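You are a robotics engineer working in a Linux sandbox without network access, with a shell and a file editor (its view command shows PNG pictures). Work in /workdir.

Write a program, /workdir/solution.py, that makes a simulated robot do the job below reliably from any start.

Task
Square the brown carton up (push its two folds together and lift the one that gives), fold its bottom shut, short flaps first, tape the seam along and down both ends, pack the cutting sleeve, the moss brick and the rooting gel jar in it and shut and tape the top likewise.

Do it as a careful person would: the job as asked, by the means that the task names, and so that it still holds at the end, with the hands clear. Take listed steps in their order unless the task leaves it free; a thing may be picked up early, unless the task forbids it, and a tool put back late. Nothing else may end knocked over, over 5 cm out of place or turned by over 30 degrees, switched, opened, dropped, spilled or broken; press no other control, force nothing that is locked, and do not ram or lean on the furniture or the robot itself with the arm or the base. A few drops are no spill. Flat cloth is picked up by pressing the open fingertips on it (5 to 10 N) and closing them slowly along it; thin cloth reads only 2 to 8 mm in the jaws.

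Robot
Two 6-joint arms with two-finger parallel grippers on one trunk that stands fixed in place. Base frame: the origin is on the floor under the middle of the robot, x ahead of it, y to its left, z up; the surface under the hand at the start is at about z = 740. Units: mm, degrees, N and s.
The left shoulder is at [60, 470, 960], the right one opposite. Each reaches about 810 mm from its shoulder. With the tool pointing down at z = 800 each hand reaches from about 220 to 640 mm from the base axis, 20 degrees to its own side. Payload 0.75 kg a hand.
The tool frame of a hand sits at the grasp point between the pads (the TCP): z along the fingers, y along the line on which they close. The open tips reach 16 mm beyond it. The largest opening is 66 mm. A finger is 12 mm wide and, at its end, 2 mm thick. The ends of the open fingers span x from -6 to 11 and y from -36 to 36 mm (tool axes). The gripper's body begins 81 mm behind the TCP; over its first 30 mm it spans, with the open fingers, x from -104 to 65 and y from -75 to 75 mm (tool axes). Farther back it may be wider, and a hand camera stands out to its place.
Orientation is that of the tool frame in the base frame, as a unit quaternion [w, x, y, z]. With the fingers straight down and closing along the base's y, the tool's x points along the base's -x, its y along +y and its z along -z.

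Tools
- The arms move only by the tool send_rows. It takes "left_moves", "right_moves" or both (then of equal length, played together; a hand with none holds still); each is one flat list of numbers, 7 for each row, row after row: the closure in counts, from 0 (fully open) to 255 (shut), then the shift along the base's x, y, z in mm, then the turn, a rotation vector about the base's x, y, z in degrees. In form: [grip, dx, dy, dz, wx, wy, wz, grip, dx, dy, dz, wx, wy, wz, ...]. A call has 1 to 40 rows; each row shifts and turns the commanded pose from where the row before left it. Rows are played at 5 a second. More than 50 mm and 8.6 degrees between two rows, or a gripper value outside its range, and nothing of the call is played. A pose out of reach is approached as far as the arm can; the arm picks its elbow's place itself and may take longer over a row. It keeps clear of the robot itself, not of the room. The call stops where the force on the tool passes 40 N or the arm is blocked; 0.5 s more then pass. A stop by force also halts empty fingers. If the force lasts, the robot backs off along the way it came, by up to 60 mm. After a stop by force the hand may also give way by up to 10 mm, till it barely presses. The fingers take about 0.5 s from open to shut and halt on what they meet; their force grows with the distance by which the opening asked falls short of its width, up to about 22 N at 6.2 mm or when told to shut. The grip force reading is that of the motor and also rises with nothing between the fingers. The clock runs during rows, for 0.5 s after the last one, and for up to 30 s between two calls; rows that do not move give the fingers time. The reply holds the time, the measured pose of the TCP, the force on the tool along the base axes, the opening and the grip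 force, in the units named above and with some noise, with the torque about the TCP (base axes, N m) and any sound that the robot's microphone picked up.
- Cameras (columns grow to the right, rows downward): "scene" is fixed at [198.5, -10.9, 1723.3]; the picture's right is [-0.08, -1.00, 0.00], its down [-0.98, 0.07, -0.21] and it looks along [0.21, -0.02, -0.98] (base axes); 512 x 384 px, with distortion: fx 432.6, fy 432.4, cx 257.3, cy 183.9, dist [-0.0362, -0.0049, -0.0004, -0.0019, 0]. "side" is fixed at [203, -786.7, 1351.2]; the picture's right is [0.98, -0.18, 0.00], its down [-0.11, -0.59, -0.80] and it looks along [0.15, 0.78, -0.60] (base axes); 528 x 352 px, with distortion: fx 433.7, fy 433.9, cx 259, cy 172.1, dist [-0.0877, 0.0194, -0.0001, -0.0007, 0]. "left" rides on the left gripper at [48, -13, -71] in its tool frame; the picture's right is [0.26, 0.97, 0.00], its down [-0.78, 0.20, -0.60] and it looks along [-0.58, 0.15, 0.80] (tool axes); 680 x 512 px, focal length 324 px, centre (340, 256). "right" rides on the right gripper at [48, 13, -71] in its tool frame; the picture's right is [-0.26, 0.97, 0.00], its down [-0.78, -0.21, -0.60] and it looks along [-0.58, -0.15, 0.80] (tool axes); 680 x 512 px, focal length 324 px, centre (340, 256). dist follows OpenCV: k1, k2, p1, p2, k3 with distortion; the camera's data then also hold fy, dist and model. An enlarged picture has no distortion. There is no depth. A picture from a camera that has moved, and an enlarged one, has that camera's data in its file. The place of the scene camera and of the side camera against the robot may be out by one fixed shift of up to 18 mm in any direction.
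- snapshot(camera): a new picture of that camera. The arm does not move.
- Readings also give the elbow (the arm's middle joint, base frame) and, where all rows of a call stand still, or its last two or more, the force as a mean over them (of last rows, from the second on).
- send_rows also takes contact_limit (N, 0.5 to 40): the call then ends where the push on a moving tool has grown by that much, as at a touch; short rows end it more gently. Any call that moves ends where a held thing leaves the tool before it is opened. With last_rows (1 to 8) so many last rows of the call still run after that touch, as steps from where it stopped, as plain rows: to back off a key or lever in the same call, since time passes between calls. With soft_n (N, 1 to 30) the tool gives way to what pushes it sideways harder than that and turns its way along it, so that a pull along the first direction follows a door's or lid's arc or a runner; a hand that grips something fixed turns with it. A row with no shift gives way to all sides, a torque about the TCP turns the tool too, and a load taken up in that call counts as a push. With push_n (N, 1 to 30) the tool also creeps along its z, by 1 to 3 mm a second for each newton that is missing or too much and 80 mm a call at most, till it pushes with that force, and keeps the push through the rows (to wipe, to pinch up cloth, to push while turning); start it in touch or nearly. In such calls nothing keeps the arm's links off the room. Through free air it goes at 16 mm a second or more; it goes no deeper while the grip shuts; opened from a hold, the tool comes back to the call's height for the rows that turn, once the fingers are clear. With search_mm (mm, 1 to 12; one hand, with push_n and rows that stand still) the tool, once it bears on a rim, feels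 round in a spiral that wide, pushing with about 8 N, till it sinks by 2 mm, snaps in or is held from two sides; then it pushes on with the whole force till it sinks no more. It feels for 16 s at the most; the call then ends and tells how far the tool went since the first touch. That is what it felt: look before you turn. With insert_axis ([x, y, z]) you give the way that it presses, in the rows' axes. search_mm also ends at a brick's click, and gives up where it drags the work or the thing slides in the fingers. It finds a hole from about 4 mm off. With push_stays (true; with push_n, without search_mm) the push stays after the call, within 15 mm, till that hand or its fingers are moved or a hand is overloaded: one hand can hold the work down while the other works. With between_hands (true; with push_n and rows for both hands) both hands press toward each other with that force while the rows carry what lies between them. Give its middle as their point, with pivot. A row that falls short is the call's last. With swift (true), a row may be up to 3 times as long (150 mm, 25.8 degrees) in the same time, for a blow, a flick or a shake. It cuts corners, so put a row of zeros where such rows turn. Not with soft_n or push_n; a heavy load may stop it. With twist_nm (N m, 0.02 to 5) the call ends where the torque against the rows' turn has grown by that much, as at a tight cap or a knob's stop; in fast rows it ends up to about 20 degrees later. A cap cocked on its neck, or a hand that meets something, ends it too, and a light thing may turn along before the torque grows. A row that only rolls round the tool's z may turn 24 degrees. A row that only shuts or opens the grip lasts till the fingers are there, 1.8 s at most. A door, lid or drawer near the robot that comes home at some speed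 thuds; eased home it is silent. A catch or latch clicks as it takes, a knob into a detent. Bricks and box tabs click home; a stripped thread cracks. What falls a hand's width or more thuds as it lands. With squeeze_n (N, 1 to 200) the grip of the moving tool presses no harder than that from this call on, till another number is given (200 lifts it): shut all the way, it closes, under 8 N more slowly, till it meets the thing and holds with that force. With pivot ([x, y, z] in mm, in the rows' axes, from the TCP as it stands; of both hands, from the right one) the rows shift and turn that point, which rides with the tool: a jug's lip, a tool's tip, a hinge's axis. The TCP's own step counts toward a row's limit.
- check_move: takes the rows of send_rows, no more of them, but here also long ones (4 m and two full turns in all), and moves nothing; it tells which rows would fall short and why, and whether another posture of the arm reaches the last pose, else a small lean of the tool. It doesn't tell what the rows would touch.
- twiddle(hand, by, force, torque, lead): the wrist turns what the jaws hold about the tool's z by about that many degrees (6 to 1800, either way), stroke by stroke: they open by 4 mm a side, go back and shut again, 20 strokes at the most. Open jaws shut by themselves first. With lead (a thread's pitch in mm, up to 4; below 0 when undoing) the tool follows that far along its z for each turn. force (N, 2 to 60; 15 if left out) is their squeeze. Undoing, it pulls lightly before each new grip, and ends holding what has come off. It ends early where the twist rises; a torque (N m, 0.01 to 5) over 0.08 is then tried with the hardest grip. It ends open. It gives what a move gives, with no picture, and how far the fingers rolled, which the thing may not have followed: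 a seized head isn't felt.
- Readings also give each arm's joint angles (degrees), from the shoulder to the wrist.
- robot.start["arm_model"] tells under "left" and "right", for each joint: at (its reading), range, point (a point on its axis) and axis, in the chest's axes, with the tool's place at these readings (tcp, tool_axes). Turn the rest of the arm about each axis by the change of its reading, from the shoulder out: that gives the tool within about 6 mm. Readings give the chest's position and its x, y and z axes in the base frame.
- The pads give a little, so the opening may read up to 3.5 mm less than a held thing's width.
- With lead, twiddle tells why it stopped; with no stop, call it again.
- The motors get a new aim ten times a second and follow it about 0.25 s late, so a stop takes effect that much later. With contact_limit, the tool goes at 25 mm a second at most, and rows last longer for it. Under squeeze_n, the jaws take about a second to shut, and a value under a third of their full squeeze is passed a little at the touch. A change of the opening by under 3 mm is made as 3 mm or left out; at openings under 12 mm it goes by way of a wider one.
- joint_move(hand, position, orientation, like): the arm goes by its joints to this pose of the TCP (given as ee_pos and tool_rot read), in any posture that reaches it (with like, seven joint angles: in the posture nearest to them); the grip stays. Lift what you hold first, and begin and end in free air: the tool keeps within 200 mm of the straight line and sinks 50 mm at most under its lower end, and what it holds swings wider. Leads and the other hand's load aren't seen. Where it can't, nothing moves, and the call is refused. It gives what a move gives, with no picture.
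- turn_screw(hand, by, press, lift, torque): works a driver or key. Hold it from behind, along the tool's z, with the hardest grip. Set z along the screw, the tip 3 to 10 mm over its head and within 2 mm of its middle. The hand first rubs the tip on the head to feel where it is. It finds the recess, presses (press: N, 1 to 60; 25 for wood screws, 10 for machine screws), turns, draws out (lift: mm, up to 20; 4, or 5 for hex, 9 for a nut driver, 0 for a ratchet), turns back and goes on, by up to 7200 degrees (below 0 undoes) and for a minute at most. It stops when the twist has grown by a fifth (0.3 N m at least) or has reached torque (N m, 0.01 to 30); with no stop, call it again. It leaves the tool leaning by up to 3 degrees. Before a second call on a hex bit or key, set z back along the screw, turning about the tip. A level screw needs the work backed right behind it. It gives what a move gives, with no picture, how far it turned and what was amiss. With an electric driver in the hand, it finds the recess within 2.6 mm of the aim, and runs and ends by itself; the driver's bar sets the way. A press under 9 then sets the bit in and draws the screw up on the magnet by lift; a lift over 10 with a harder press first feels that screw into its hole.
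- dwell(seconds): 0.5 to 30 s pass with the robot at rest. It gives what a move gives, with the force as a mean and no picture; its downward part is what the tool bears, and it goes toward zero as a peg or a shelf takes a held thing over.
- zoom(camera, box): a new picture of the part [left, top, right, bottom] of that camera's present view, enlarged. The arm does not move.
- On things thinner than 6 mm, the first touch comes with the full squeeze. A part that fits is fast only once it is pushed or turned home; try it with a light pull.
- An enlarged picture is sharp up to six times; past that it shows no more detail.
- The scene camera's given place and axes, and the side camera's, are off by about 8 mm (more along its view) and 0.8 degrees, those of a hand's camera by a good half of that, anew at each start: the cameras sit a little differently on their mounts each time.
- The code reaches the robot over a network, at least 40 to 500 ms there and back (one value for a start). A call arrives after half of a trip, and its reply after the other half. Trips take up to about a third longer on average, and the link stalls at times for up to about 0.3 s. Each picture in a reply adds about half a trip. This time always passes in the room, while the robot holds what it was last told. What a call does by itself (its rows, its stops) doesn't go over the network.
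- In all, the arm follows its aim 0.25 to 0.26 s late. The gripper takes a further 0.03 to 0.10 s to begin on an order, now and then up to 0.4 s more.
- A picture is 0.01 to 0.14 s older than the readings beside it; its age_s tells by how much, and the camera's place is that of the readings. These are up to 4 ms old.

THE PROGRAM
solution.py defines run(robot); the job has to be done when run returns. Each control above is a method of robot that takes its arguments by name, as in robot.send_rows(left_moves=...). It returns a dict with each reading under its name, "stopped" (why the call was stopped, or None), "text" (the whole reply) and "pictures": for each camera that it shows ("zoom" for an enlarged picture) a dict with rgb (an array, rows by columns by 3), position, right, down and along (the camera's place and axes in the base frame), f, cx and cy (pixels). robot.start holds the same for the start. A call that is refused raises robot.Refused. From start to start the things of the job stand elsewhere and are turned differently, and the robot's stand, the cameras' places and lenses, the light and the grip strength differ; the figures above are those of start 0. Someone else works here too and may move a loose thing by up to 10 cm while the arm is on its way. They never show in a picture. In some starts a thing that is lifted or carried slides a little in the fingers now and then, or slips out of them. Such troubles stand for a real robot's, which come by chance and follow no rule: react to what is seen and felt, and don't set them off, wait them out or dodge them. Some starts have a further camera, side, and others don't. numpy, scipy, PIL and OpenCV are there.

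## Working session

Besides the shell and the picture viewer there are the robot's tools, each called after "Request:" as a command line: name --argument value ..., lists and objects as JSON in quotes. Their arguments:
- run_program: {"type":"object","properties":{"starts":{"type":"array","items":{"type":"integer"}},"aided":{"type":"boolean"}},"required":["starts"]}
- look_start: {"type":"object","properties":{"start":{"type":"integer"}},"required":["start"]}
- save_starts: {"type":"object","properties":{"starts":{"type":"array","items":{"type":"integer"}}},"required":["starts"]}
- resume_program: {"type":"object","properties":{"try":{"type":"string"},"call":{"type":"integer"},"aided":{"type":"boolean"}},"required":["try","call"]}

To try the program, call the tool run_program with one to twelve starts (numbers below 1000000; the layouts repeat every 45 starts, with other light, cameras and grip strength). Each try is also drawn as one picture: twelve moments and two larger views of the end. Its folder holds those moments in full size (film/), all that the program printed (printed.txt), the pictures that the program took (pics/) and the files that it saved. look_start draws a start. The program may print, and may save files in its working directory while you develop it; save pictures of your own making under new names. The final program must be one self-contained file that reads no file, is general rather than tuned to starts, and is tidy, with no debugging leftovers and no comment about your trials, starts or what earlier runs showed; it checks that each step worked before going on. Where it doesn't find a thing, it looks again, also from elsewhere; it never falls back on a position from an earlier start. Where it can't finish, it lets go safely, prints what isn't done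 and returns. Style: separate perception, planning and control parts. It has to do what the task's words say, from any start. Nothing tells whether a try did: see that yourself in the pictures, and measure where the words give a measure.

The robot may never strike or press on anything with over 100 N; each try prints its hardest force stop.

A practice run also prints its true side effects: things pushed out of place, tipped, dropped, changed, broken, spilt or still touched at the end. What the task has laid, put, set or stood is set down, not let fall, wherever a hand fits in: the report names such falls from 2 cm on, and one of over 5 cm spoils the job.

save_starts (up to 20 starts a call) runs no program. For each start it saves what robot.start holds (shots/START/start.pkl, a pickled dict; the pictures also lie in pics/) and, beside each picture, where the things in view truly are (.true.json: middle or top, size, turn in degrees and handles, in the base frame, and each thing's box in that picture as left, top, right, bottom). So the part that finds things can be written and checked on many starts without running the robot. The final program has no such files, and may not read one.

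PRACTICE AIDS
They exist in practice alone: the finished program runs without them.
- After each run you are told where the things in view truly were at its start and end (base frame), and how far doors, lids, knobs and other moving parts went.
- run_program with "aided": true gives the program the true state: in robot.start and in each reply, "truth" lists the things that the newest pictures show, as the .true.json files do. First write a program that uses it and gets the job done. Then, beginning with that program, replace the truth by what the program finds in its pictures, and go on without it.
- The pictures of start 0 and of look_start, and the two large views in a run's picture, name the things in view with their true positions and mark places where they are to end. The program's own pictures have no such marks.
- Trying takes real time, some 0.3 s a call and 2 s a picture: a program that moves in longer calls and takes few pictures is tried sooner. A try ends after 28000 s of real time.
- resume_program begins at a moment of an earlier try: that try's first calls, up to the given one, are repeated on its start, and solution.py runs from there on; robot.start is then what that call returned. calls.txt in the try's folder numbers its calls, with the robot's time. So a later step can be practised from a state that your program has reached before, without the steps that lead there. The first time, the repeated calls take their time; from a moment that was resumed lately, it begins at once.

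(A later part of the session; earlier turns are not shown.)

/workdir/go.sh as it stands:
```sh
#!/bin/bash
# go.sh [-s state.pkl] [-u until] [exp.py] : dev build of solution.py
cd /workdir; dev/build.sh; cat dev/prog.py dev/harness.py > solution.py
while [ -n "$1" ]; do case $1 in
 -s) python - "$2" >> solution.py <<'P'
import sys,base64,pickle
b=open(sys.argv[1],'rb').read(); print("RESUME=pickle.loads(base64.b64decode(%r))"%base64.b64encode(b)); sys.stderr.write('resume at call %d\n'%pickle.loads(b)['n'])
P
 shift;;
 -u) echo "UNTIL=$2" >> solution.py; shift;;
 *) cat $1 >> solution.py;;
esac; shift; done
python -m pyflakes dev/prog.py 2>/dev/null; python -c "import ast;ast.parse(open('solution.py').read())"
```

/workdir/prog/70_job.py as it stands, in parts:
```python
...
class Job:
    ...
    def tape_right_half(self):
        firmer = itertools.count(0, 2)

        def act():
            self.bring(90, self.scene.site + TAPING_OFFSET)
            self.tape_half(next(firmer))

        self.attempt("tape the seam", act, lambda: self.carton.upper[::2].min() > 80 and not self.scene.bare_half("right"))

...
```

```bash
cd /workdir && cat prog/50_motion.py prog/60_rig.py
```

```text
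# ======================================================================================
# Planning: free space, ways through it, and places to look from
# ======================================================================================

class Way(namedtuple("Way", "p R grip", defaults=(None, None, None))):
    """A waypoint of a tool; what is left out stays as it was."""

    def after(self, last):
        return Way(*(old if new is None else new for new, old in zip(self, last)))

    def shifted(self, by):
        return self._replace(p=self.p + by)


def fingertip(point, R, grip=SHUT, finger=0):
    """The waypoint that puts the tips' middle, or the tip on the side `finger`, at `point`."""
    return Way(point - R @ vec(0, finger * opening_of(grip) / 2, TIP), R, grip)


def aim(azimuth, tilt):
    """The tool leaning to point toward `azimuth`, with its body's bulky side that way and its jaws across."""
    return Rz(azimuth) @ Ry(-tilt) @ DOWN


def inward(hand, yaw, tilt):
    """The tool leaning to point toward the other hand, its jaws in the plane of the lean."""
    return Rz(yaw) @ Rx(-tilt * SIDE[hand]) @ DOWN


def opening_of(grip):
    return JAW * (1 - grip / SHUT)


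def grip_for(opening):
    return float(np.clip(SHUT * (1 - opening / JAW), OPEN, SHUT))


def joint_tracks(arms, starts, ways, step, turn):
    """Straight lines through each hand's waypoints, in step, as rows of joint angles and grip."""
    last, tracks = dict(starts), {hand: [] for hand in ways}
    for i in range(max(map(len, ways.values()))):
        ends = {hand: way[min(i, len(way) - 1)].after(last[hand]) for hand, way in ways.items()}
        turns = {hand: rotation_vector(end.R @ last[hand].R.T) for hand, end in ends.items()}
        count = int(max(max(norm(end.p - last[hand].p) / step, norm(turns[hand]) / turn)
                        for hand, end in ends.items()) - 1e-6) + 1
        for hand, end in ends.items():
            p, R, grip = last[hand]
            for share in np.arange(1, count + 1) / count:
                q = arms[hand].joints(p + (end.p - p) * share, rotation(turns[hand] * share) @ R)
                tracks[hand].append(np.r_[q, grip + (end.grip - grip) * share])
        last.update(ends)
    tracks = {hand: np.array(track) for hand, track in tracks.items()}
    for hand, track in tracks.items():
        if np.abs(np.diff(track[:, :6], axis=0)).max(initial=0) > 45:
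            raise Unreachable(f"the {hand} wrist would have to swing round")
    return tracks


def reachable(arms, ways):
    """Whether the arms can follow these waypoints."""
    try:
        joint_tracks(arms, {hand: way[0].after(Way(grip=OPEN)) for hand, way in ways.items()}, ways, 40, 15)
    except Unreachable:
        return False
    return True


class Room:
    """What the arms keep clear of."""

    def __init__(self):
        self.edges = [Bound(vec(200, 0, TABLE), 180)]
        self.things = {
            "table": block((-500, -1500, 0), (1500, 1500, TABLE)),
            "trunk": block((-500, -700, 0), (200, 700, 830)) + block((-500, -60, 0), (-120, 60, 1800)),
            "back": block((585, -1500, 0), (1500, 1500, 1010)) + block((640, -1500, 0), (1500, 1500, 1800)),
            "unknown": block((0, -1500, 0), (1500, 1500, TABLE + 70)),
        }

    def furnish(self, near, left, foot):
        """Replace the cautious guesses by the table's edges and the leaflet, which leans back from its foot."""
        self.edges = [near, left]
        del self.things["unknown"]
        leaflet = block((0, -225, 0), (200, 225, 340)).placed(foot.middle, Rz(foot.facing) @ Ry(30))
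        self.things["back"] = leaflet + block((660, -1500, 1050), (1500, 1500, 1800))
        self.things["clutter"] = block((foot.middle[0] + 40, -1500, 0), (1500, 1500, 830))

    def gauge(self, arm, opening, other_arm=None, ignore=()):
        """A function that gives the clearance of each of the arm's parts, in each of some postures."""
        boxes = sum((boxes for name, boxes in self.things.items() if name not in ignore), Boxes())

        def clearance(q):
            centres, radii = arm.balls(np.atleast_2d(q)[:, :6], opening)
            gap = boxes.distance(centres)
            if other_arm is not None:
                apart = norm(centres[:, :, None] - other_arm[0], axis=3) - other_arm[1]
                gap = np.minimum(gap, apart.min(2) - 15)
            return gap - radii

        return clearance


LEVER = vec(9, 9, 7, 3.5, 3.5, 2)


def stride(a, b):
    """Roughly how far, in mm, the hand's parts move between two postures."""
    return norm((b - a) * LEVER, axis=-1)


def strain(q):
    """By how many degrees in all the joints are nearer to their limits than is comfortable."""
    return np.maximum(0, 15 - np.minimum(q - Arm.LOW, Arm.HIGH - q)).sum()


def joint_line(a, b, step):
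    return np.linspace(a, b, int(stride(a, b) / step) + 2)[1:]


def plan_escape(arm, q, clearance, margin):
    """Postures that lead from `q` the shortest way to where the arm has room."""
    path, probes = [q], np.vstack([np.diag(4 / LEVER), np.diag(-4 / LEVER)])

    def crowding(postures):
        return (np.maximum(margin - clearance(postures), 0) ** 2).sum(1)

    while len(path) < 10 and crowding(path[-1])[0] > 30:
        ahead, behind = crowding(path[-1] + probes).reshape(2, 6)
        step = np.clip(path[-1] + 12 * unit(behind - ahead) / LEVER, arm.LOW, arm.HIGH)
        if crowding(step)[0] > 0.97 * crowding(path[-1])[0]:
            break
        path.append(step)
    return path


def plan_travel(arm, start, goal, clearance, margin=30.0):
    """Postures from `start` to `goal` between which the joints can move straight."""
    out, back = (plan_escape(arm, q, clearance, margin + 8) for q in (start, goal))
    return out[:-1] + plan_crossing(arm, out[-1], back[-1], clearance, margin) + back[-2::-1]


def plan_crossing(arm, start, goal, clearance, margin):
    """A way between two postures on which no part of the arm comes nearer to anything than at its ends, or than `margin`."""
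    ends = [(q, clearance(q)[0] - 3) for q in (start, goal)]

    def free(a, b):
        line = joint_line(a, b, 20)
        needed = np.minimum(*(gaps + 0.08 * stride(q, line)[:, None] for q, gaps in ends))
        return (clearance(line) >= np.minimum(needed, margin)).all()

    if free(start, goal):
        return [start, goal]
    random = np.random.default_rng(0)
    trees = [[[start]], [[goal]]]
    for attempt in range(600):
        tree, other = trees[attempt % 2], trees[1 - attempt % 2]
        aim = start + (goal - start) * random.random() + random.normal(size=6) * vec(20, 20, 20, 30, 25, 30)
        branch = min(tree, key=lambda path: stride(path[-1], aim))
        reach = min(1.0, random.uniform(60, 350) / stride(branch[-1], aim))
        node = np.clip(branch[-1] + (aim - branch[-1]) * reach, arm.LOW, arm.HIGH)
        if not free(branch[-1], node):
            continue
        tree.append(branch + [node])
        link = min(other, key=lambda path: stride(path[-1], node))
        if free(node, link[-1]):
            path = tree[-1] + link[::-1]
            return shortened(path[::-1] if attempt % 2 else path, free)
    raise Unreachable(f"no free way for the {arm.hand} arm")


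def shortened(path, free):
    short, i = [path[0]], 0
    while i < len(path) - 1:
        i = next(j for j in range(len(path) - 1, i, -1) if j == i + 1 or free(path[i], path[j]))
        short.append(path[i])
    return short


def rest_posture(arm):
    return arm.joints(vec(330, SIDE[arm.hand] * 430, 1090), DOWN)


def posture_looking(arm, target, offset, roll, spot=(0.0, -0.4)):
    """The posture with the camera at `target + offset` that shows the target at a picture spot."""
    eye, axes = arm.mount()
    sight = unit(-offset)
    R = frame(sight, [-1, 0, 0]) @ Rz(roll) @ frame(axes @ vec(*spot, 1), [1, 0, 0]).T
    return arm.joints(target + offset - R @ eye, R)


def plan_look(arm, clearance, target, azimuth, elevation, distance):
    """A roomy posture from which the camera sees `target` from about the given side."""
    rest, options = rest_posture(arm), []
    for da, de, scale, roll in itertools.product((0, -20, 20), (0, -10, 10), (1, 0.85, 1.15), range(-120, 121, 30)):
        try:
            q = posture_looking(arm, target, heading(azimuth + da, elevation + de) * distance * scale, roll)
        except Unreachable:
            continue
        options.append((abs(da) + 2 * abs(de) + 120 * abs(scale - 1) + 0.15 * np.abs(q - rest)[3:].sum() + strain(q), q))
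    for _, q in sorted(options, key=lambda option: option[0]):
        if clearance(q).min() > 35:
            return q
    raise Unreachable(f"the {arm.hand} camera finds no place to look from")


def plan_calibration(arm, clearance, target, start, count=14):
    """Postures that look at `target` and differ in every joint, in a short order of visit."""
    random, options = np.random.default_rng(1), []
    for _ in range(4000):
        offset = heading(random.uniform(0, 360), random.uniform(35, 88)) * random.uniform(270, 430)
        try:
            q = posture_looking(arm, target, offset, random.uniform(-130, 130), random.uniform((-0.3, -0.5), (0.3, -0.2)))
        except Unreachable:
            continue
        if (np.minimum(q - arm.LOW, arm.HIGH - q) > 8).all() and abs(q[3]) < 130 and clearance(q).min() > 55:
            options.append(q)
        if len(options) >= 150:
            break
    chosen, scale = [start], np.std(options, axis=0)
    for _ in range(count):
        chosen.append(max(options, key=lambda q: norm((q - chosen) / scale, axis=1).min()))
    for i in range(1, count):
        chosen[i:] = sorted(chosen[i:], key=lambda q: stride(q, chosen[i - 1]))
    return chosen[1:]


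# ======================================================================================
# Control
# ======================================================================================

class Drive:
    """Turns wanted joint angles into rows, allowing for the soft joints' sag and friction."""

    SAG = vec(0, 1.6, 0.6, 1.7, 1.0, 0)
    FRICTION = vec(0.14, 0.38, 0.34, 0.16, 0.21, 0.19)

    def __init__(self, arm, q):
        self.arm, self.goal, self.grip = arm, q, OPEN
        self.drift = np.zeros(6)
        self.told = arm.nominal(q - self.SAG * arm.levers(q))

    def step(self, q):
        """The shift and turn to command so that the arm comes to rest at `q`."""
        self.drift = np.clip(self.drift + (q - self.goal) / 0.15, -1, 1)
        levers = self.arm.levers(q)
        friction = self.FRICTION + vec(0, 0.71 * abs(levers[1]), 0, 0, 0, 0)
        p, R = self.arm.nominal(q - self.SAG * levers + friction * self.drift)
        row = np.r_[p - self.told[0], rotation_vector(R @ self.told[1].T)]
        self.goal, self.told = q, (p, R)
        return row

    def halt(self, q, grip, passed):
        """Note what a stop has left the arm told: the pose at `q`, or the nearest one on the rows `passed`."""
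        here = self.arm.nominal(q)
        line = [(p + (p1 - p) * t, rotation(rotation_vector(R1 @ R.T) * t) @ R)
                for (p, R), (p1, R1) in zip(passed, passed[1:]) for t in np.linspace(0, 1, 11)]
        self.goal, self.grip = q, grip
        self.told = min(line, key=lambda on: norm(on[0] - here[0]) + norm(rotation_vector(on[1] @ here[1].T)), default=here)

    def lag(self, q):
        """The shift and turn by which the tool, at readings `q`, is off its goal."""
        (p, R), (goal_p, goal_R) = self.arm.nominal(q), self.arm.nominal(self.goal)
        return p - goal_p, rotation_vector(R @ goal_R.T)

    def allow_for(self, q):
        """Take the present lag for an error of the command, to be made up by the next step."""
        shift, turn = self.lag(q)
        self.told = self.told[0] + shift, rotation(turn) @ self.told[1]
        self.drift = np.clip(self.drift + (self.goal - q) / 0.15, -1, 1)


class Rig:
    """Both arms with their grippers and cameras. All poses are true ones."""

    def __init__(self, robot):
        self.robot, self.reply = robot, robot.start
        self.arms = {hand: Arm(hand, robot.start) for hand in HANDS}
        self.drives = {hand: Drive(arm, self.q(hand)) for hand, arm in self.arms.items()}
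        self.whites = {hand: [] for hand in HANDS}
        self.room = Room()
        self.heard, self.laden = [], set()

    def q(self, hand):
        return self.arms[hand].reading(self.reply)

    def opening(self, hand):
        return self.reply[hand + "_gripper_width"]

    def pose(self, hand):
        return self.arms[hand].pose(self.q(hand))

    def goal(self, hand):
        return Way(*self.arms[hand].pose(self.drives[hand].goal), self.drives[hand].grip)

    def lag(self, hand):
        """How far the tool stands off where it was sent; it grows with the push against it."""
        return self.pose(hand)[0] - self.goal(hand).p

    def balls(self, hand):
        centres, radii = self.arms[hand].balls(self.q(hand)[None], self.opening(hand))
        return centres[0], radii

    def gauge(self, hand, grip=None, ignore=(), alone=False):
        opening = self.opening(hand) if grip is None else opening_of(grip)
        return self.room.gauge(self.arms[hand], opening, None if alone else self.balls(OTHER[hand]), ignore)

    def play(self, tracks, hold=0, retries=4, **options):
        """Send rows of joint angles and grip; raises Stopped if the robot ends them early."""
        rows, numbers = {hand: [] for hand in tracks}, []
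        trail = {hand: [self.drives[hand].told] for hand in tracks}
        for number, points in enumerate(zip(*tracks.values())):
            steps = [self.drives[hand].step(point[:6]) for hand, point in zip(tracks, points)]
            parts = int(max(max(norm(step[:3]) / 48, norm(step[3:]) / 8.4) for step in steps)) + 1
            numbers += [number] * parts
            for hand, point, step in zip(tracks, points, steps):
                self.drives[hand].grip = float(np.clip(point[6], OPEN, SHUT))
                rows[hand] += [[self.drives[hand].grip, *(step / parts).tolist()]] * parts
                trail[hand] += [self.drives[hand].told] * parts
        numbers += numbers[-1:] * hold
        for hand in tracks:
            rows[hand] += [[self.drives[hand].grip] + [0.0] * 6] * hold
        for first in range(0, len(numbers), 40):
            moves = {hand + "_moves": sum(rows[hand][first:first + 40], []) for hand in tracks}
            self.reply = self.robot.send_rows(**moves, **options)
            self.heard += re.findall(r"rip|snap|thud", " ".join(re.findall(r"heard.*", self.reply["text"])))
            reason = self.reply["stopped"]
            if reason:
                named = re.search(r"row (\d+)", reason)
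                last = int(np.clip(first + (int(named.group(1)) if named else 40), 1, len(numbers))) - 1
                for hand in tracks:
                    passed = trail[hand][max(0, last - 6):last + 2] if "row's line" in reason else []
                    self.drives[hand].halt(self.q(hand), rows[hand][last][0], passed)
                if "left the tool" not in reason or self.laden & set(tracks) or not retries:
                    raise Stopped(reason)
                rest = {hand: track[min(numbers[last] + 1, len(track) - 1):] for hand, track in tracks.items()}
                return self.play(rest, min(hold, max(0, len(numbers) - last - 2)), retries - 1, **options)

    def move(self, ways, step=25.0, turn=6.0, **options):
        """Move the hands named in `ways` together, in straight lines through their waypoints."""
        self.play(joint_tracks(self.arms, {hand: self.goal(hand) for hand in ways}, ways, step, turn), **options)

    def go(self, hand, *way, **options):
        self.move({hand: way}, **options)

    def shift(self, hand, by, **options):
        self.go(hand, self.goal(hand).shifted(by), **options)

    def set_grip(self, hand, grip, hold=3, **options):
        self.play({hand: [np.r_[self.drives[hand].goal, grip]]}, hold, **options)

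    def wait(self, seconds):
        self.reply = self.robot.dwell(seconds=seconds)

    def settle(self, *hands):
        """Make up for what the hands, in free air, have fallen short."""
        for _ in range(3):
            lags = {hand: self.drives[hand].lag(self.q(hand)) for hand in hands}
            off = [hand for hand, (shift, turn) in lags.items() if norm(shift) > 1.2 or norm(turn) > 0.7]
            if not off:
                return
            for hand in off:
                self.drives[hand].allow_for(self.q(hand))
            self.play({hand: [np.r_[self.drives[hand].goal, self.drives[hand].grip]] for hand in off})

    def travel(self, hand, goal, grip=None, ignore=()):
        """Take one hand to a posture or a waypoint by a way that touches nothing."""
        arm, drive = self.arms[hand], self.drives[hand]
        if isinstance(goal, Way):
            goal, grip = arm.joints(goal.p, goal.R), goal.grip
        grip = drive.grip if grip is None else grip
        path = plan_travel(arm, drive.goal, goal, self.gauge(hand, min(grip, drive.grip), ignore))
        track = [np.vstack([joint_line(a, b, 40), b][:1 + (stride(a, b) > 15)]) for a, b in zip(path, path[1:])]
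        self.play({hand: [np.r_[q, grip] for q in np.vstack(track)]})

    def approach(self, ways):
        """Bring the hands to their first waypoints, having made sure that they can follow the others."""
        if not reachable(self.arms, ways):
            raise Unreachable("the arms cannot follow the plan")
        for hand, way in ways.items():
            self.travel(hand, way[0])
        self.settle(*ways)

    def rest(self, *hands):
        for hand in hands or HANDS:
            if stride(self.drives[hand].goal, rest_posture(self.arms[hand])) > 40 or self.drives[hand].grip != OPEN:
                self.travel(hand, rest_posture(self.arms[hand]), OPEN)

    def back_off(self, hand):
        """Open a hand and draw it out of whatever it is in."""
        p, R, _ = self.goal(hand)
        self.set_grip(hand, min(self.drives[hand].grip, grip_for(self.opening(hand) + 12)), squeeze_n=200)
        for way in (-R[:, 2] * 90, up(40) - R[:, 2] * 40, up(60), -R[:, 2] * 30):
            if reachable(self.arms, {hand: [Way(p, R), Way(p + way)]}):
                return self.shift(hand, way, step=10)

    def view(self, hand, alone=False):
        picture = self.robot.snapshot(camera=hand)["pictures"][hand]
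        view = View(picture, self.arms[hand], self.q(hand), self.opening(hand), () if alone else self.balls(OTHER[hand]))
        if np.isfinite(view.white).all() and "unknown" in self.room.things:
            self.whites[hand].append(view.white)
        view.white = self.white(hand)
        view.mark_floor(self.room.edges)
        return view

    def white(self, hand):
        return np.median(self.whites[hand] or [np.log([190.0] * 3)], axis=0)

    def look(self, hand, target, azimuth, elevation, distance):
        """A view of `target` from about the given side."""
        clearance = self.gauge(hand, OPEN)
        self.travel(hand, plan_look(self.arms[hand], clearance, target, azimuth, elevation, distance), OPEN)
        return self.view(hand)
```

```bash
cd /workdir && cat prog/55_plans.py dev/harness.py
```

```text
# ======================================================================================
# Planning: where to work, and the waypoints of each operation
# ======================================================================================

PACKING_OFFSET, TAPING_OFFSET = vec(0, 45, 0), vec(0, -25, 0)


def plan_site(near):
    """Where the carton is to stand: between the hands, and well on the table."""
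    site = vec(370, -15, TABLE)
    return site + vec(np.clip(100 - near.room(site), 0, 35), 0, 0)


def footprint(good):
    return good.boxes().corners()[0]


def in_the_way(good, site):
    return footprint(good)[:, 1].min() < site[1] + 200


class Grip(namedtuple("Grip", "tilt depth offset lean", defaults=(0, 0))):
    """A hold on a good, with the tips `depth` under its top and `offset` from its middle.

    The tool tilts along the good's length and, where the reach calls for it, leans across it.
    """

    def on(self, good, lift=0.0):
        point = good.top + heading(good.yaw) * self.offset + up(lift - self.depth)
        return fingertip(point, Rz(good.yaw) @ Rx(self.lean) @ aim(0, self.tilt), grip_for(good.size[1] + 18))

    def hover(self, good):
        """From here the hand's camera shows the whole good."""
        way = self._replace(offset=min(self.offset, 35 - good.size[0] / 2)).on(good)
        return way.shifted(-way.R[:, 2] * 110)


def guises(good):
    """The same good, given with each yaw that its shape allows."""
    yaws = range(-180, 91, 30) if good.round else [wrap(good.yaw + turn + 50) - 50 for turn in (0, 180)]
    return [good._replace(yaw=yaw) for yaw in yaws]


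def swing(grip, good, goal, lift):
    """The waypoints that carry a good over to lie above its goal."""
    return [grip.on(good._replace(place=good.place + share * (goal.place - good.place),
                                  yaw=good.yaw + share * (goal.yaw - good.yaw)), lift)._replace(grip=SHUT)
            for share in np.linspace(0, 1, 6)]


def plan_pick(arm, clearance, good, grips, onward):
    """The grip, and the good's guise for it, with the most room and the least strain.

    `onward(grip, good)` gives the waypoints that have to be reachable afterwards.
    """
    options = []
    for (rank, grip), guise in itertools.product(enumerate(grips), guises(good)):
        way = [grip.hover(guise), grip.on(guise, grip.depth + 12), grip.on(guise)]
        if reachable({arm.hand: arm}, {arm.hand: way + onward(grip, guise)}):
            *_, q = postures = [arm.joints(point.p, point.R) for point in way]
            tightness = 8 * max(0, 8 - clearance(q).min()) + 2 * max(map(strain, postures))
            options.append((5 * rank + 0.1 * abs(guise.yaw + 50) + tightness, grip, guise))
    if not options:
        raise Unreachable(f"the {good.name} lies out of reach")
    return min(options, key=lambda option: option[0])[1:]


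def plan_parking(good, others, site, bounds):
    """The nearest free place for a good, out of the way, with room for the fingers at its sides."""
    solid = sum((other.boxes() for other in others), Boxes())
    outline = np.array([(x, y, 0) for x in np.linspace(-1, 1, 7) for y in np.linspace(-1, 1, 5)])
    options = []
    for x, y, yaw in itertools.product(range(270, 600, 10), range(190, 330, 10), (0, 90)):
        spot = good._replace(place=vec(x, y, TABLE), yaw=-yaw)
        points = spot.place + up(10) + outline * spot.size / 2 @ Rz(spot.yaw).T
        fingers = spot.place + up(10) + np.outer((-45, 45), Rz(spot.yaw)[:, 1])
        if not in_the_way(spot, site) and min(bound.room(points).min() for bound in bounds) > 10:
            gap = solid.distance(np.vstack([points, fingers])).min()
            options.append((abs(x - 560) + 4 * abs(y - site[1] - 270) + 30 * max(0, 20 - gap), gap, spot))
    _, gap, spot = min(options, key=lambda option: option[0], default=(0, 0, None))
    if gap < 8:
        raise GiveUp(f"there is no place to put the {good.name} aside")
    return spot


class Stowage(namedtuple("Stowage", "across floor yaw grip twist")):
    """A good's place in the upright carton, and how it gets there.

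    All lie in the middle, clear of the short flaps' sweep. A good passes the flaps' edges turned by
    `twist`, and the hand stands straighter while its camera passes them.
    """

    def goal(self, good, carton):
        place = carton.at(0, -self.across, 0) * (1, 1, 0) + up(TABLE + Carton.CARD + 1 + self.floor)
        return good._replace(place=place, yaw=carton.yaw - 90 + self.yaw)

    def ways(self, good, carton):
        """From the pick over the flaps, and from there down."""
        goal = self.goal(good, carton)
        entry = goal._replace(place=goal.place - heading(carton.yaw - 90) * self.across / 3 - up(self.floor), yaw=goal.yaw + self.twist)
        steep = self.grip._replace(tilt=self.grip.tilt - 7)
        over = [self.grip.on(good, 50), *swing(self.grip, good._replace(place=good.place + up(4)), entry, 195)]
        down = [self.grip.on(entry, 148), steep.on(goal, 112 - self.floor), steep.on(goal, 68 - self.floor),
                self.grip.on(goal, 30 - self.floor / 2), self.grip.on(goal, -1)]
        return [[way._replace(grip=SHUT) for way in part] for part in (over, down)]


STOWAGE = {"cutting sleeve": Stowage(0, 0, 0, Grip(26, 12, 34), -50),
           "moss brick": Stowage(27, 38, 0, Grip(21, 15, 8), 0),
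           "rooting gel jar": Stowage(-44, 38, -172, Grip(17, 15, 0), 20)}


def plan_slide(arm, carton, goal):
    """Press on the flat carton and slide it to lie like `goal`; it only turns while it slides to and fro."""

    def pin(flat, height=None):
        point = flat.centre * (1, 1, 0) + up(TABLE + 9)
        return fingertip(point + up(height or -17 * arm.give(point)), Rz(flat.yaw + 90) @ DOWN, OPEN)

    turn = goal.yaw - carton.yaw
    swings = (0, 60, -20, 60, -10) if abs(turn) > 6 else (0,)
    stages = [goal.changed(y=goal.place[1] + swing, yaw=carton.yaw + turn * min(1, (i + 1) / (len(swings) - 0.9)))
              for i, swing in enumerate(swings)]
    return {"right": [pin(carton, 40), *map(pin, (carton, *stages)), pin(stages[-1], 40)]}


class Erection:
    """Squaring the flat carton: the left hand stops the left fold, the right one pushes and lifts the other.

    A fold only gives if it is pushed on its crease, so the right fingertip aims for that, or `raised` mm higher.
    """

    def __init__(self, carton, raised):
        carton = carton.changed(z=TABLE + Carton.CARD)
        self.yaw, self.axes = carton.yaw + 90, Rz(carton.yaw + 90)
        self.stop, self.hinge = carton.folds()[:2]
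        self.crease = self.fold(carton.shear if carton.shear > 3.5 else 2) + up(raised)

    def fold(self, angle):
        """Where the right fold is when the walls have opened by `angle`."""
        return self.hinge + self.axes @ vec(0, -cosd(angle), sind(angle)) * Carton.SHORT

    def closed_in(self, left_lag, right_pose):
        """By how much the hands have brought the two folds together."""
        p, R = right_pose
        span = p + R @ vec(0, -JAW / 2, TIP) - self.stop - left_lag * (1, 1, 0)
        return Carton.LONG + Carton.SHORT - norm((span @ self.axes)[1:])

    def left(self, out, height, tilt=25):
        R = aim(self.yaw + 90, -tilt)
        return fingertip(self.stop + self.axes @ vec(0, out + 7, height - Carton.CARD), R, OPEN)

    def right(self, point, tilt=25):
        return fingertip(point, inward("right", self.yaw, tilt), OPEN, -1)

    def near_fold(self, out, height):
        return self.right(self.crease + self.axes @ vec(0, -out, height))

    def pushing(self, angle, push):
        fold = self.fold(angle)
        return self.right(fold + unit(self.stop - fold) * push + self.axes @ vec(0, -4, 2))

    def bearing(self, angle, height):
        """Both right fingertips on the upper corner."""
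        return self.right(self.fold(angle) + self.axes @ vec(0, 2, height), 0)

    def ways(self):
        return {"left": [self.left(10, 60), self.left(3, -10), self.left(3, -6, 38)],
                "right": [self.near_fold(12, 52), self.pushing(45, 20), self.pushing(90, 18), self.bearing(133, -8)]}


def wall_pinch(carton, back=0.0):
    """The right hand's grip on the long wall numbered 2, through its upper flap."""
    middle = carton.centre + carton.R @ (carton.slant / 2 + vec(35, Carton.CARD / 2, Carton.RIM + 6 + back))
    return Way(middle, carton.R @ frame([0, 0, -1], [1, 0, 0]))


def plan_stand_up(carton, goal):
    """The ways to the grip, with the carton through the air, and away from it."""
    start, end = wall_pinch(carton), wall_pinch(goal.changed(shear=carton.shear))
    corners = (carton.boxes().corners().reshape(-1, 3) - start.p) @ start.R
    turn, carry = rotation_vector(end.R @ start.R.T), []
    for share in np.linspace(0, 1, 11):
        p, R = start.p + share * (end.p - start.p), rotation(share * turn) @ start.R
        carry.append(Way(p + up(max(0, TABLE + 25 - (p + corners @ R.T)[:, 2].min())), R))
    ready = wall_pinch(carton, 100)._replace(grip=OPEN)
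    return [ready, start], carry + [end.shifted(-up(2))], [end.shifted(up(45)), end.shifted(up(100) - vec(10, 40, 0))]


def plan_spread(carton):
    """Each hand straddles a long flap and bends it outward, out of the short flaps' way."""
    carton = carton.facing(90)
    axes = {"left": Ry(-30) @ aim(-90, 25), "right": aim(90, 20)}
    return {hand: [fingertip(carton.at(0, -side * out, Carton.RIM + height), Rz(carton.yaw - 90) @ axes[hand], OPEN, -1)
                   for out, height in ((56, 100), (56, 55), (96, 52), (58, 55), (58, 100))] for hand, side in SIDE.items()}


def plan_short_flaps(carton, wanted):
    """Both hands straddle the end walls, and their inner fingers push the short flaps in: the ways in and out.

    The flaps spring back by half, so one that rests short of the angle `wanted` is pinched right against its wall.
    """
    carton = carton.facing(90)
    axes = Rz(carton.yaw + carton.shear - 180)
    inward, outward = {}, {}
    for hand, side in SIDE.items():
        crease = carton.at(side * Carton.LONG / 2, 0, Carton.LOW_RIM)

        def tip(inside, height, grip=OPEN):
            return fingertip(crease + axes @ vec(20, -side * inside, height), axes @ aim(0, 15), grip, -side)

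        angle = carton.upper[2 - side]
        gap = 10 if angle < 45 else 5 if angle < wanted else 17
        arc = [(-25, 115), (-25, 55), (0, 55), (25, 48), (42, 22), (42, 0), (40, -15), (35, -35)]
        inward[hand] = [*(tip(*place) for place in arc), tip(gap, -38, grip_for(gap + 4))]
        outward[hand] = [tip(*place) for place in ((35, -35), (42, 0), (42, 60), (10, 120))]
    return inward, outward


def plan_long_flaps(carton):
    """Each hand sets one finger on a long wall and tips the flap over with the other: the ways in and out."""
    carton = carton.facing(0)

    def ways(*places):
        return {hand: [fingertip(carton.at(0, side * (Carton.SHORT / 2 + Carton.CARD + out), Carton.RIM + height),
                                 inward(hand, carton.yaw, tilt), OPEN, side) for tilt, out, height in places]
                for hand, side in SIDE.items()}

    return (ways((85, 45, -15), (85, 0, -15), (75, -4, -15), (65, -5, -15), (55, -5, -17), (45, -4, -22),
                 (40, -3, -35), (40, 0, -50), (40, 3, -62)),
            ways((40, 8, -20), (40, 30, 30), (40, 50, 70)))


SQUEEZE, LIFT = 8.0, 22.0


def clamping(tips, stages):
    """Both hands clamp the carton between their shut tips, take it through `stages`, and let go.

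    `tips(hand, stage, out)` is the waypoint with the tips `out` off their wall.
    """
    first, last = stages[0], stages[-1]
    return {hand: [tips(hand, first, 35), tips(hand, first, 3), *(tips(hand, stage, -SQUEEZE) for stage in stages),
                   tips(hand, last, 3), tips(hand, last, 40)] for hand in HANDS}


def plan_turn(carton, place, yaw):
    """One stroke that takes the standing carton to `place` and turns it toward `yaw`; also gives how it ends.

    The wrists follow half of the turn; the one that comes near the robot leans back, to stay bent.
    """
    strokes = []
    for quarter, width in ((0, Carton.SHORT), (90, Carton.LONG))[carton.lying:]:
        start = wrap(carton.yaw - quarter, 180)
        turn = np.clip(start + np.clip(yaw - carton.yaw, -54, 54), -45, 45) - start
        strokes.append((abs(start) > 54, round(abs(yaw - carton.yaw - turn)), abs(start), start, turn, width))
    *_, start, turn, width = min(strokes)
    goal = carton.changed(x=place[0], y=place[1], yaw=carton.yaw + turn)

    def tips(hand, stage, out):
        share, lift = stage
        angle, middle = start + share * turn, carton.centre + share * (goal.centre - carton.centre)
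        point = middle + heading(angle + 90) * SIDE[hand] * (width / 2 + Carton.CARD + out) + up(10 + lift)
        lean = 0.42 * max(0, SIDE[hand] * start, SIDE[hand] * (start + turn))
        return fingertip(point, Rz(angle / 2) @ Ry(lean) @ inward(hand, 0, 40))

    return clamping(tips, [(0, 0), *((share, LIFT) for share in np.linspace(0, 1, 9)), (1, 0)]), goal


def plan_roll(carton, goal, turn):
    """One stroke that clamps the end walls and rolls the carton by a quarter `turn` about its length, onto `goal`."""
    start, end = carton.centre, goal.centre
    yaw = wrap(carton.yaw - 90, 180)
    held = -20 * carton.R[:, 2] @ Rz(yaw)
    corners = (carton.boxes().corners().reshape(-1, 3) - start) @ Rz(yaw)

    def tips(hand, stage, out):
        share, lift = stage
        axes = Rz(yaw * (1 - share))
        middle = start + share * (end - start)
        middle[2] = TABLE + lift - (corners @ Ry(turn * share).T)[:, 2].min()
        point = middle + axes @ (Ry(turn * share) @ held + vec(0, SIDE[hand] * (Carton.LONG / 2 + Carton.CARD + out), 0))
        return fingertip(point, axes @ Ry(turn * (share - 0.5)) @ inward(hand, 0, 49))

    return clamping(tips, [(0, 0), *((share, LIFT) for share in np.linspace(0, 1, 13)), (1, 0)])


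HANGING = Gun(vec(2.5, -1.5, 15), Ry(10.3) @ frame([-1, 0, 0], [0, 0, 1]))


def plan_gun_lift(gun):
    """From over the handle down to it, and up again in an arc on which the gun pivots until it hangs."""

    def holding(rise, lift=0.0):
        pivot = gun.at(vec(225, 0, -29) + Ry(rise) @ vec(-225, 0, 26)) + up(lift)
        R = gun.R @ aim(0, 0.55 * rise)
        return Way(pivot - R[:, 2] * 14, R)

    return [holding(0, 110), holding(0, 35), *(holding(rise) for rise in range(0, 71, 10)), holding(70, 45)]


def plan_hold_down(carton):
    """The left fingers press the long flaps shut near the left end: the ways down and up."""
    carton = carton.facing(90)

    def tips(height, opening):
        return fingertip(carton.at(85, 0, Carton.RIM + height), aim(carton.yaw + 180, 45), grip_for(opening))

    return ([tips(95, JAW), tips(40, JAW), tips(25, 58), tips(10, 50), tips(-5, 43), tips(-15, 43)],
            [tips(10, 43), tips(95, JAW)])


class Taping:
    """The right hand's ways for half a strip: from past the seam's middle to its right end, and down.

    Places are those of the roller's axle, along the seam and over the creases; `lean` is the handle's.
    """

    def __init__(self, carton, held, firmer=0.0):
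        self.carton, self.held = carton.facing(90), held
        self.top, self.wall = 3 - firmer, -115 + firmer

    def roller(self, along, height, lean):
        axes = Rz(self.carton.yaw) @ Ry(-lean) @ frame([0, -1, 0], [0, 0, -1])
        R = axes @ self.held.R.T
        return Way(self.carton.at(along, 0, Carton.RIM + height) - R @ self.held.at(Gun.ROLLER), R, SHUT)

    def ways(self, *places):
        return [self.roller(*place) for place in places]

    def arrive(self):
        return self.ways((-200, 45, 22), (-100, 50, 22), (12, 35, 22))

    def along(self):
        return self.ways((12, self.top, 22), (-122, self.top, 22), (-135, 10, 30), (-138, 0, 60), (-138, -15, 96))

    def down(self):
        return self.ways((self.wall, -15, 96), (self.wall, 6, 96), (-138, 6, 96), (-138, -15, 96),
                         (self.wall, -15, 96), (self.wall, -30, 92), (self.wall, -45, 88))

    def tear(self):
        return self.ways((-140, -45, 88), (-170, -25, 88), (-230, -10, 80))


# ---------------- dev harness
import os, sys, pickle, time, traceback, base64
np.set_printoptions(precision=1, suppress=True, linewidth=200)
_log=None
def print(*a):
    global _log
    if os.path.exists('.link'):
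        if _log is None: _log=open('log.txt','a',buffering=1)
        _log.write(' '.join(str(x) for x in a)+'\n')
    else: sys.stdout.write(' '.join(str(x) for x in a)+'\n')
class Spy:
    def __init__(s,r,n=0): s.r=r; s.n=n; s.start=r.start; s.Refused=r.Refused; s.truth={}; s.fresh={}; s.upd(r.start)
    def upd(s,r):
        if r.get('truth'): s.fresh={t['name'].replace('brown carton ',''):t for t in r['truth']}; s.truth.update(s.fresh)
    def __getattr__(s,k):
        f=getattr(s.r,k)
        def g(**kw):
            r=f(**kw); s.n+=1; s.upd(r)
            if r.get('stopped'): print(f'[{s.n}] STOPPED',r['stopped'][:200])
            if 'thud' in r['text']: print(f'[{s.n}] thud')
            return r
        return g
SPY=None
def vdump(v): return dict(rgb=cv2.imencode('.png',v.rgb)[1],hidden=cv2.imencode('.png',v.hidden)[1],floor=cv2.imencode('.png',v.floor.astype(np.uint8))[1],**{k:x for k,x in v.__dict__.items() if k not in('rgb','image','hidden','arm','floor')},arm=v.arm.__dict__)
def keep(name,views,**more): pickle.dump(dict(views=[vdump(v) for v in views],truth=SPY.truth,**more),open(f'k_{name}.pkl','wb'))
def plain(o):
    if isinstance(o,dict): return {k:plain(v) for k,v in o.items()}
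    if isinstance(o,list): return [plain(v) for v in o]
    if isinstance(o,tuple): return ('@nt',type(o).__name__,[plain(v) for v in o]) if hasattr(o,'_fields') else tuple(plain(v) for v in o)
    if isinstance(o,Arm) and plain.short: return ('@arm',o.hand)
    if type(o).__name__ in globals() and globals()[type(o).__name__] is type(o): return ('@obj',type(o).__name__,plain({k:v for k,v in o.__dict__.items() if k not in('robot','reply','rig')}))
    return o
def unplain(o,arms):
    if isinstance(o,dict): return {k:unplain(v,arms) for k,v in o.items()}
    if isinstance(o,list): return [unplain(v,arms) for v in o]
    if isinstance(o,tuple):
        if o and isinstance(o[0],str) and o[0]=='@nt': return globals()[o[1]](*unplain(o[2],arms))
        if o and isinstance(o[0],str) and o[0]=='@arm': return arms[o[1]]
        if o and isinstance(o[0],str) and o[0]=='@obj': x=object.__new__(globals()[o[1]]); x.__dict__.update(unplain(o[2],arms)); return x
        return tuple(unplain(v,arms) for v in o)
    return o
def save(job,tag,done):
    plain.short=False; A=plain(job.rig.arms); plain.short=True
    pickle.dump(dict(arms=A,rig=plain(job.rig),job=plain(job),n=SPY.n,done=done,truth=SPY.truth,gauge=GAUGE),open(f'st_{tag}.pkl','wb'))
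def truth_line(all=False):
    o=[]
    for n,t in sorted(SPY.fresh.items()):
        if n.endswith("wall") or "leaflet" in n: continue
        if "now" in t:
            if abs(t['now'])>=0.5: o.append(''.join(w[0] if w not in('back','bottom') else w[:2] for w in n.split())+f"={t['now']:.0f}")
        elif 'yaw' in t and 'centre' in t and 'tilt' in t: o.append(f"{n.split()[-1]}{[int(x) for x in t['centre']]} y{t['yaw']:.0f} t{t['tilt']:.0f}")
    return ' '.join(o)
def peek(tag=''):
    SPY.snapshot(camera='scene'); print(f'[{SPY.n}]',tag,'| TRUE',truth_line())
def lags(rig,*a): print(f'[{SPY.n}]',*a,*[f"{h[0]} lag {rig.lag(h)} w {rig.opening(h)}" for h in HANDS])
GAUGE=[]
def gauge(job=None):
    if not GAUGE:
        t=SPY.truth['brown carton']; GAUGE.extend((vec(*t['centre'][:2],0),job.carton.place*(1,1,0),job.carton.yaw-t['yaw'])); print('gauge',GAUGE[1]-GAUGE[0],round(GAUGE[2],1))
    a,b,w=GAUGE; return lambda p:Rz(w)@(vec(*p)-a)+b
def true_carton(like):
    """the truth as a Carton numbered like `like`"""
    T=SPY.fresh; g=gauge(); t=T.get('brown carton')
    if t is None or (like.lying and like.upper[0]>45): return None
    p=g(t['centre'])
    if like.lying: return like.changed(x=p[0],y=p[1],z=p[2]+1.75,yaw=t['yaw']+GAUGE[2],shear=T.get('left wall',T.get('right wall',{'now':np.nan}))['now'])
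    if abs(t['tilt']-90)>20: return None
    yaw=like.yaw+wrap(t['yaw']+GAUGE[2]-like.yaw,180); s=np.sign((like.centre-p)@heading(yaw+90)); c=p+s*(heading(yaw+like.shear)*75+heading(yaw+90)*1.75)
    U=np.full(4,np.nan); D=U.copy()
    for n,f in T.items():
        if 'flap' in n:
            l=(g(f['pivot'])-c)@Rz(yaw); i=(0 if l[1]<0 else 2) if n.split()[0] in('front','back') else (1 if l[0]>0 else 3); (U if l[2]>0 else D)[i]=f['now']
    return like.changed(x=c[0],y=c[1],z=c[2],yaw=yaw,upper=U,lower=D)
def true_held(p,R):
    t=SPY.truth['red tape gun']; g=gauge(); c=g(t['centre'])
    d=unit(c-g(t['handles'][0])); z=unit(np.cross(d,R[:,1])); G=np.c_[d,np.cross(z,d),z]@Rz(-10.9); return Gun(R.T@(c+G@vec(-81.3,-17.9,0)-p),R.T@G)
def aided(): return bool(SPY.truth) and bool(GAUGE)
def after(owner,name):
    def deco(log):
        f=owner[name] if isinstance(owner,dict) else getattr(owner,name)
        def g(*a,**k):
            r=f(*a,**k)
            try: log(r,*a,**k)
            except Exception as e: print('log error',name,repr(e))
            return r
        owner.__setitem__(name,g) if isinstance(owner,dict) else setattr(owner,name,g)
    return deco
def before(owner,name):
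    f=getattr(owner,name)
    def g(self,*a,**k):
        print(f'[{SPY.n}] >',name,*[x for x in a if isinstance(x,(str,int,float))]); return f(self,*a,**k)
    setattr(owner,name,g)
for _n in 'put_aside stow slide_flat turn roll fold_short_flaps fold_flaps fetch_gun return_gun tape_half stand_up open_up recover'.split(): before(Job,_n)
G=globals()
@after(G,'locate_carton')
def _(r,views,guesses):
    carton,share=r; t=None
    if aided(): SPY.snapshot(camera='scene'); t=true_carton(carton)
    keep(f'o{SPY.n}',views,guesses=[(g.lying,g.state) for g in guesses],true=None if t is None else (t.lying,t.state),est=(carton.lying,carton.state))
    if t is None: print(f'[{SPY.n}] EST',int(carton.lying),carton.state[[0,1,2,3,6]],carton.upper,round(share,2),truth_line() if aided() else ''); return
    e=(carton.state-t.state)[[0,1,2,3,6]]; f=carton.upper-t.upper
    print(f'[{SPY.n}] EST',int(carton.lying),carton.state[[0,1,2,3,6]],carton.upper,round(share,2),*(('ERR',e,f) if np.abs(e).max()>3 or np.nanmax(np.abs(f))>4 else ()))
@after(G,'has_moved')
def _(r,views,carton):
    keep(f'h{SPY.n}',views,guess=(carton.lying,carton.state),said=r)
    if r: print(f'[{SPY.n}] MOVED')
@after(G,'find_good')
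def _(r,name,size,views,middle,reach,screens=None):
    good,score=r; t=SPY.truth.get(name) or next((v for k,v in SPY.truth.items() if name in k),None)
    keep(f'f{SPY.n}_{name.split()[-1]}',views,args=(name,size,middle,reach),screens=None if screens is None else list(screens))
    print(f'[{SPY.n}]',name.split()[-1],good.place,round(good.yaw,1),round(score,2),*(('err',(good.place-gauge()(t['centre']))[:2],round(wrap(good.yaw-t['yaw']-GAUGE[2],180),1),'z',t['centre'][2],'tilt',t['tilt']) if aided() and t else ()))
@after(G,'find_gun')
def _(r,views,guess=None):
    gun,score=r; t=SPY.truth.get('red tape gun'); keep(f'u{SPY.n}',views)
    if gun is None: return print('no gun')
    print(f'[{SPY.n}] gun',gun.p,round(atand(gun.R[1,0],gun.R[0,0]),1),round(score,2),*(('err',gun.at(vec(81.3,17.9,0))-gauge()(t['centre'])) if aided() and t else ()))
@after(G,'find_held_gun')
def _(r,view,tool,guess):
    held,score=r; H=None
    if aided(): SPY.snapshot(camera='scene'); H=true_held(*tool)
    keep(f'g{SPY.n}',[view],held=None if H is None else tuple(H),tool=tool,guess=tuple(guess))
    print(f'[{SPY.n}] held',held.p,held.at(Gun.ROLLER),round(score,2),*(('true',H.p,H.at(Gun.ROLLER)) if H else ()))
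@after(G,'bare_length')
def _(r,view,carton,side):
    keep(f'b{SPY.n}',[view],carton=(carton.lying,carton.state),side=side); print(f'[{SPY.n}] bare',r)
@after(Job,'observe')
def _(r,job):
    if not job.rig.laden: save(job,f'c{SPY.n}',STEP[0])
STEP=[0]
TRACE=[0]
@after(Rig,'play')
def _(r,rig,tracks,*a,**k):
    if TRACE[0]:
        line=' '.join(f"{h[0]} p{rig.goal(h).p.round().astype(int)} lag{rig.lag(h).round().astype(int)} F{np.round(rig.reply[h+'_wrist_force']).astype(int)} w{rig.opening(h):.0f}" for h in tracks)+' '+','.join(sorted(set(rig.heard))); rig.heard.clear()
        if TRACE[0]>1 and SPY.truth:
            SPY.snapshot(camera='scene'); t=SPY.truth['brown carton']; w=SPY.fresh.get('left wall',SPY.fresh.get('right wall',{'now':np.nan}))['now']
            line+=f" | {gauge()(t['centre']).round().astype(int)} y{t['yaw']:.0f} t{t['tilt']:.0f} s{w:.0f}"
        print(f'[{SPY.n}]',line)
def run(robot):
    global SPY,T0
    T0=time.time(); R=globals().get('RESUME'); SPY=Spy(robot,R['n'] if R else 0); done=0
    if R:
        arms=unplain(R['arms'],None); job=unplain(R['job'],arms); job.rig=job.scene.rig=unplain(R['rig'],arms); job.rig.robot=SPY; job.rig.reply=robot.start
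        job.rig.room.__dict__.setdefault('edges',job.scene.bounds[:2]); done=R['done']; SPY.truth={**R['truth'],**SPY.truth} if SPY.truth or robot.start.get('truth') is not None else {}; GAUGE.extend(R['gauge'])
    else: job=Job(SPY)
    try:
        if 'experiment' in globals() and R: return experiment(job)
        for i,(name,what) in enumerate(Job.STEPS):
            if i<done: continue
            STEP[0]=i; print('##',what,'call',SPY.n,'t',round(time.time()-T0),'robot t',job.rig.reply.get('time_s'))
            getattr(job,name)()
            if i==0 and SPY.truth: gauge(job)
            save(job,f'{i:02d}',i+1)
            if i==globals().get('UNTIL'): break
        else: job.rig.rest(); print('## ALL DONE call',SPY.n,'t',round(time.time()-T0))
        if 'experiment' in globals(): experiment(job)
    except Exception:
        print("## FAILED\n"+"\n".join(l for l in traceback.format_exc().splitlines() if "~~" not in l and "^^" not in l)[-700:]); peek('error')
```

```bash
cd /workdir && sed -i 's/firmer = itertools.count(0, 2)/firmer = itertools.cycle((0, 2, 3))/' prog/70_job.py && ./go.sh && cat tools/lg.sh tools/log.sh && ls runs | tail -5
```

```text
#!/bin/bash
# lg.sh run_start from to : compact log lines with call numbers in a range
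cd /workdir; awk -v a=${2:-0} -v b=${3:-99999} '{ if (match($0,/^\[[0-9]+\]/)) n=substr($0,2,RLENGTH-2)+0; if (n>=a && n<=b) print }' runs/$1/log.txt | grep -v '^ *File\|^    \|^Trying.*stopped in\|^log error' | sed 's/the force on the tool passed its limit at/force/; s/(the readings are from after the stop).*//; s/  */ /g' | cut -c1-${4:-170}
#!/bin/bash
# log.sh [lines] : logs of the newest run number
cd /workdir; N=$(ls runs | sort -V | tail -1 | cut -d_ -f1); for R in runs/${N}_*; do echo $R; tail -n ${1:-80} $R/log.txt | cut -c1-${2:-230}; tail -n 3 $R/printed.txt; done; true
085_start21
086_start10
087_start4
088_start4
089_start4
```

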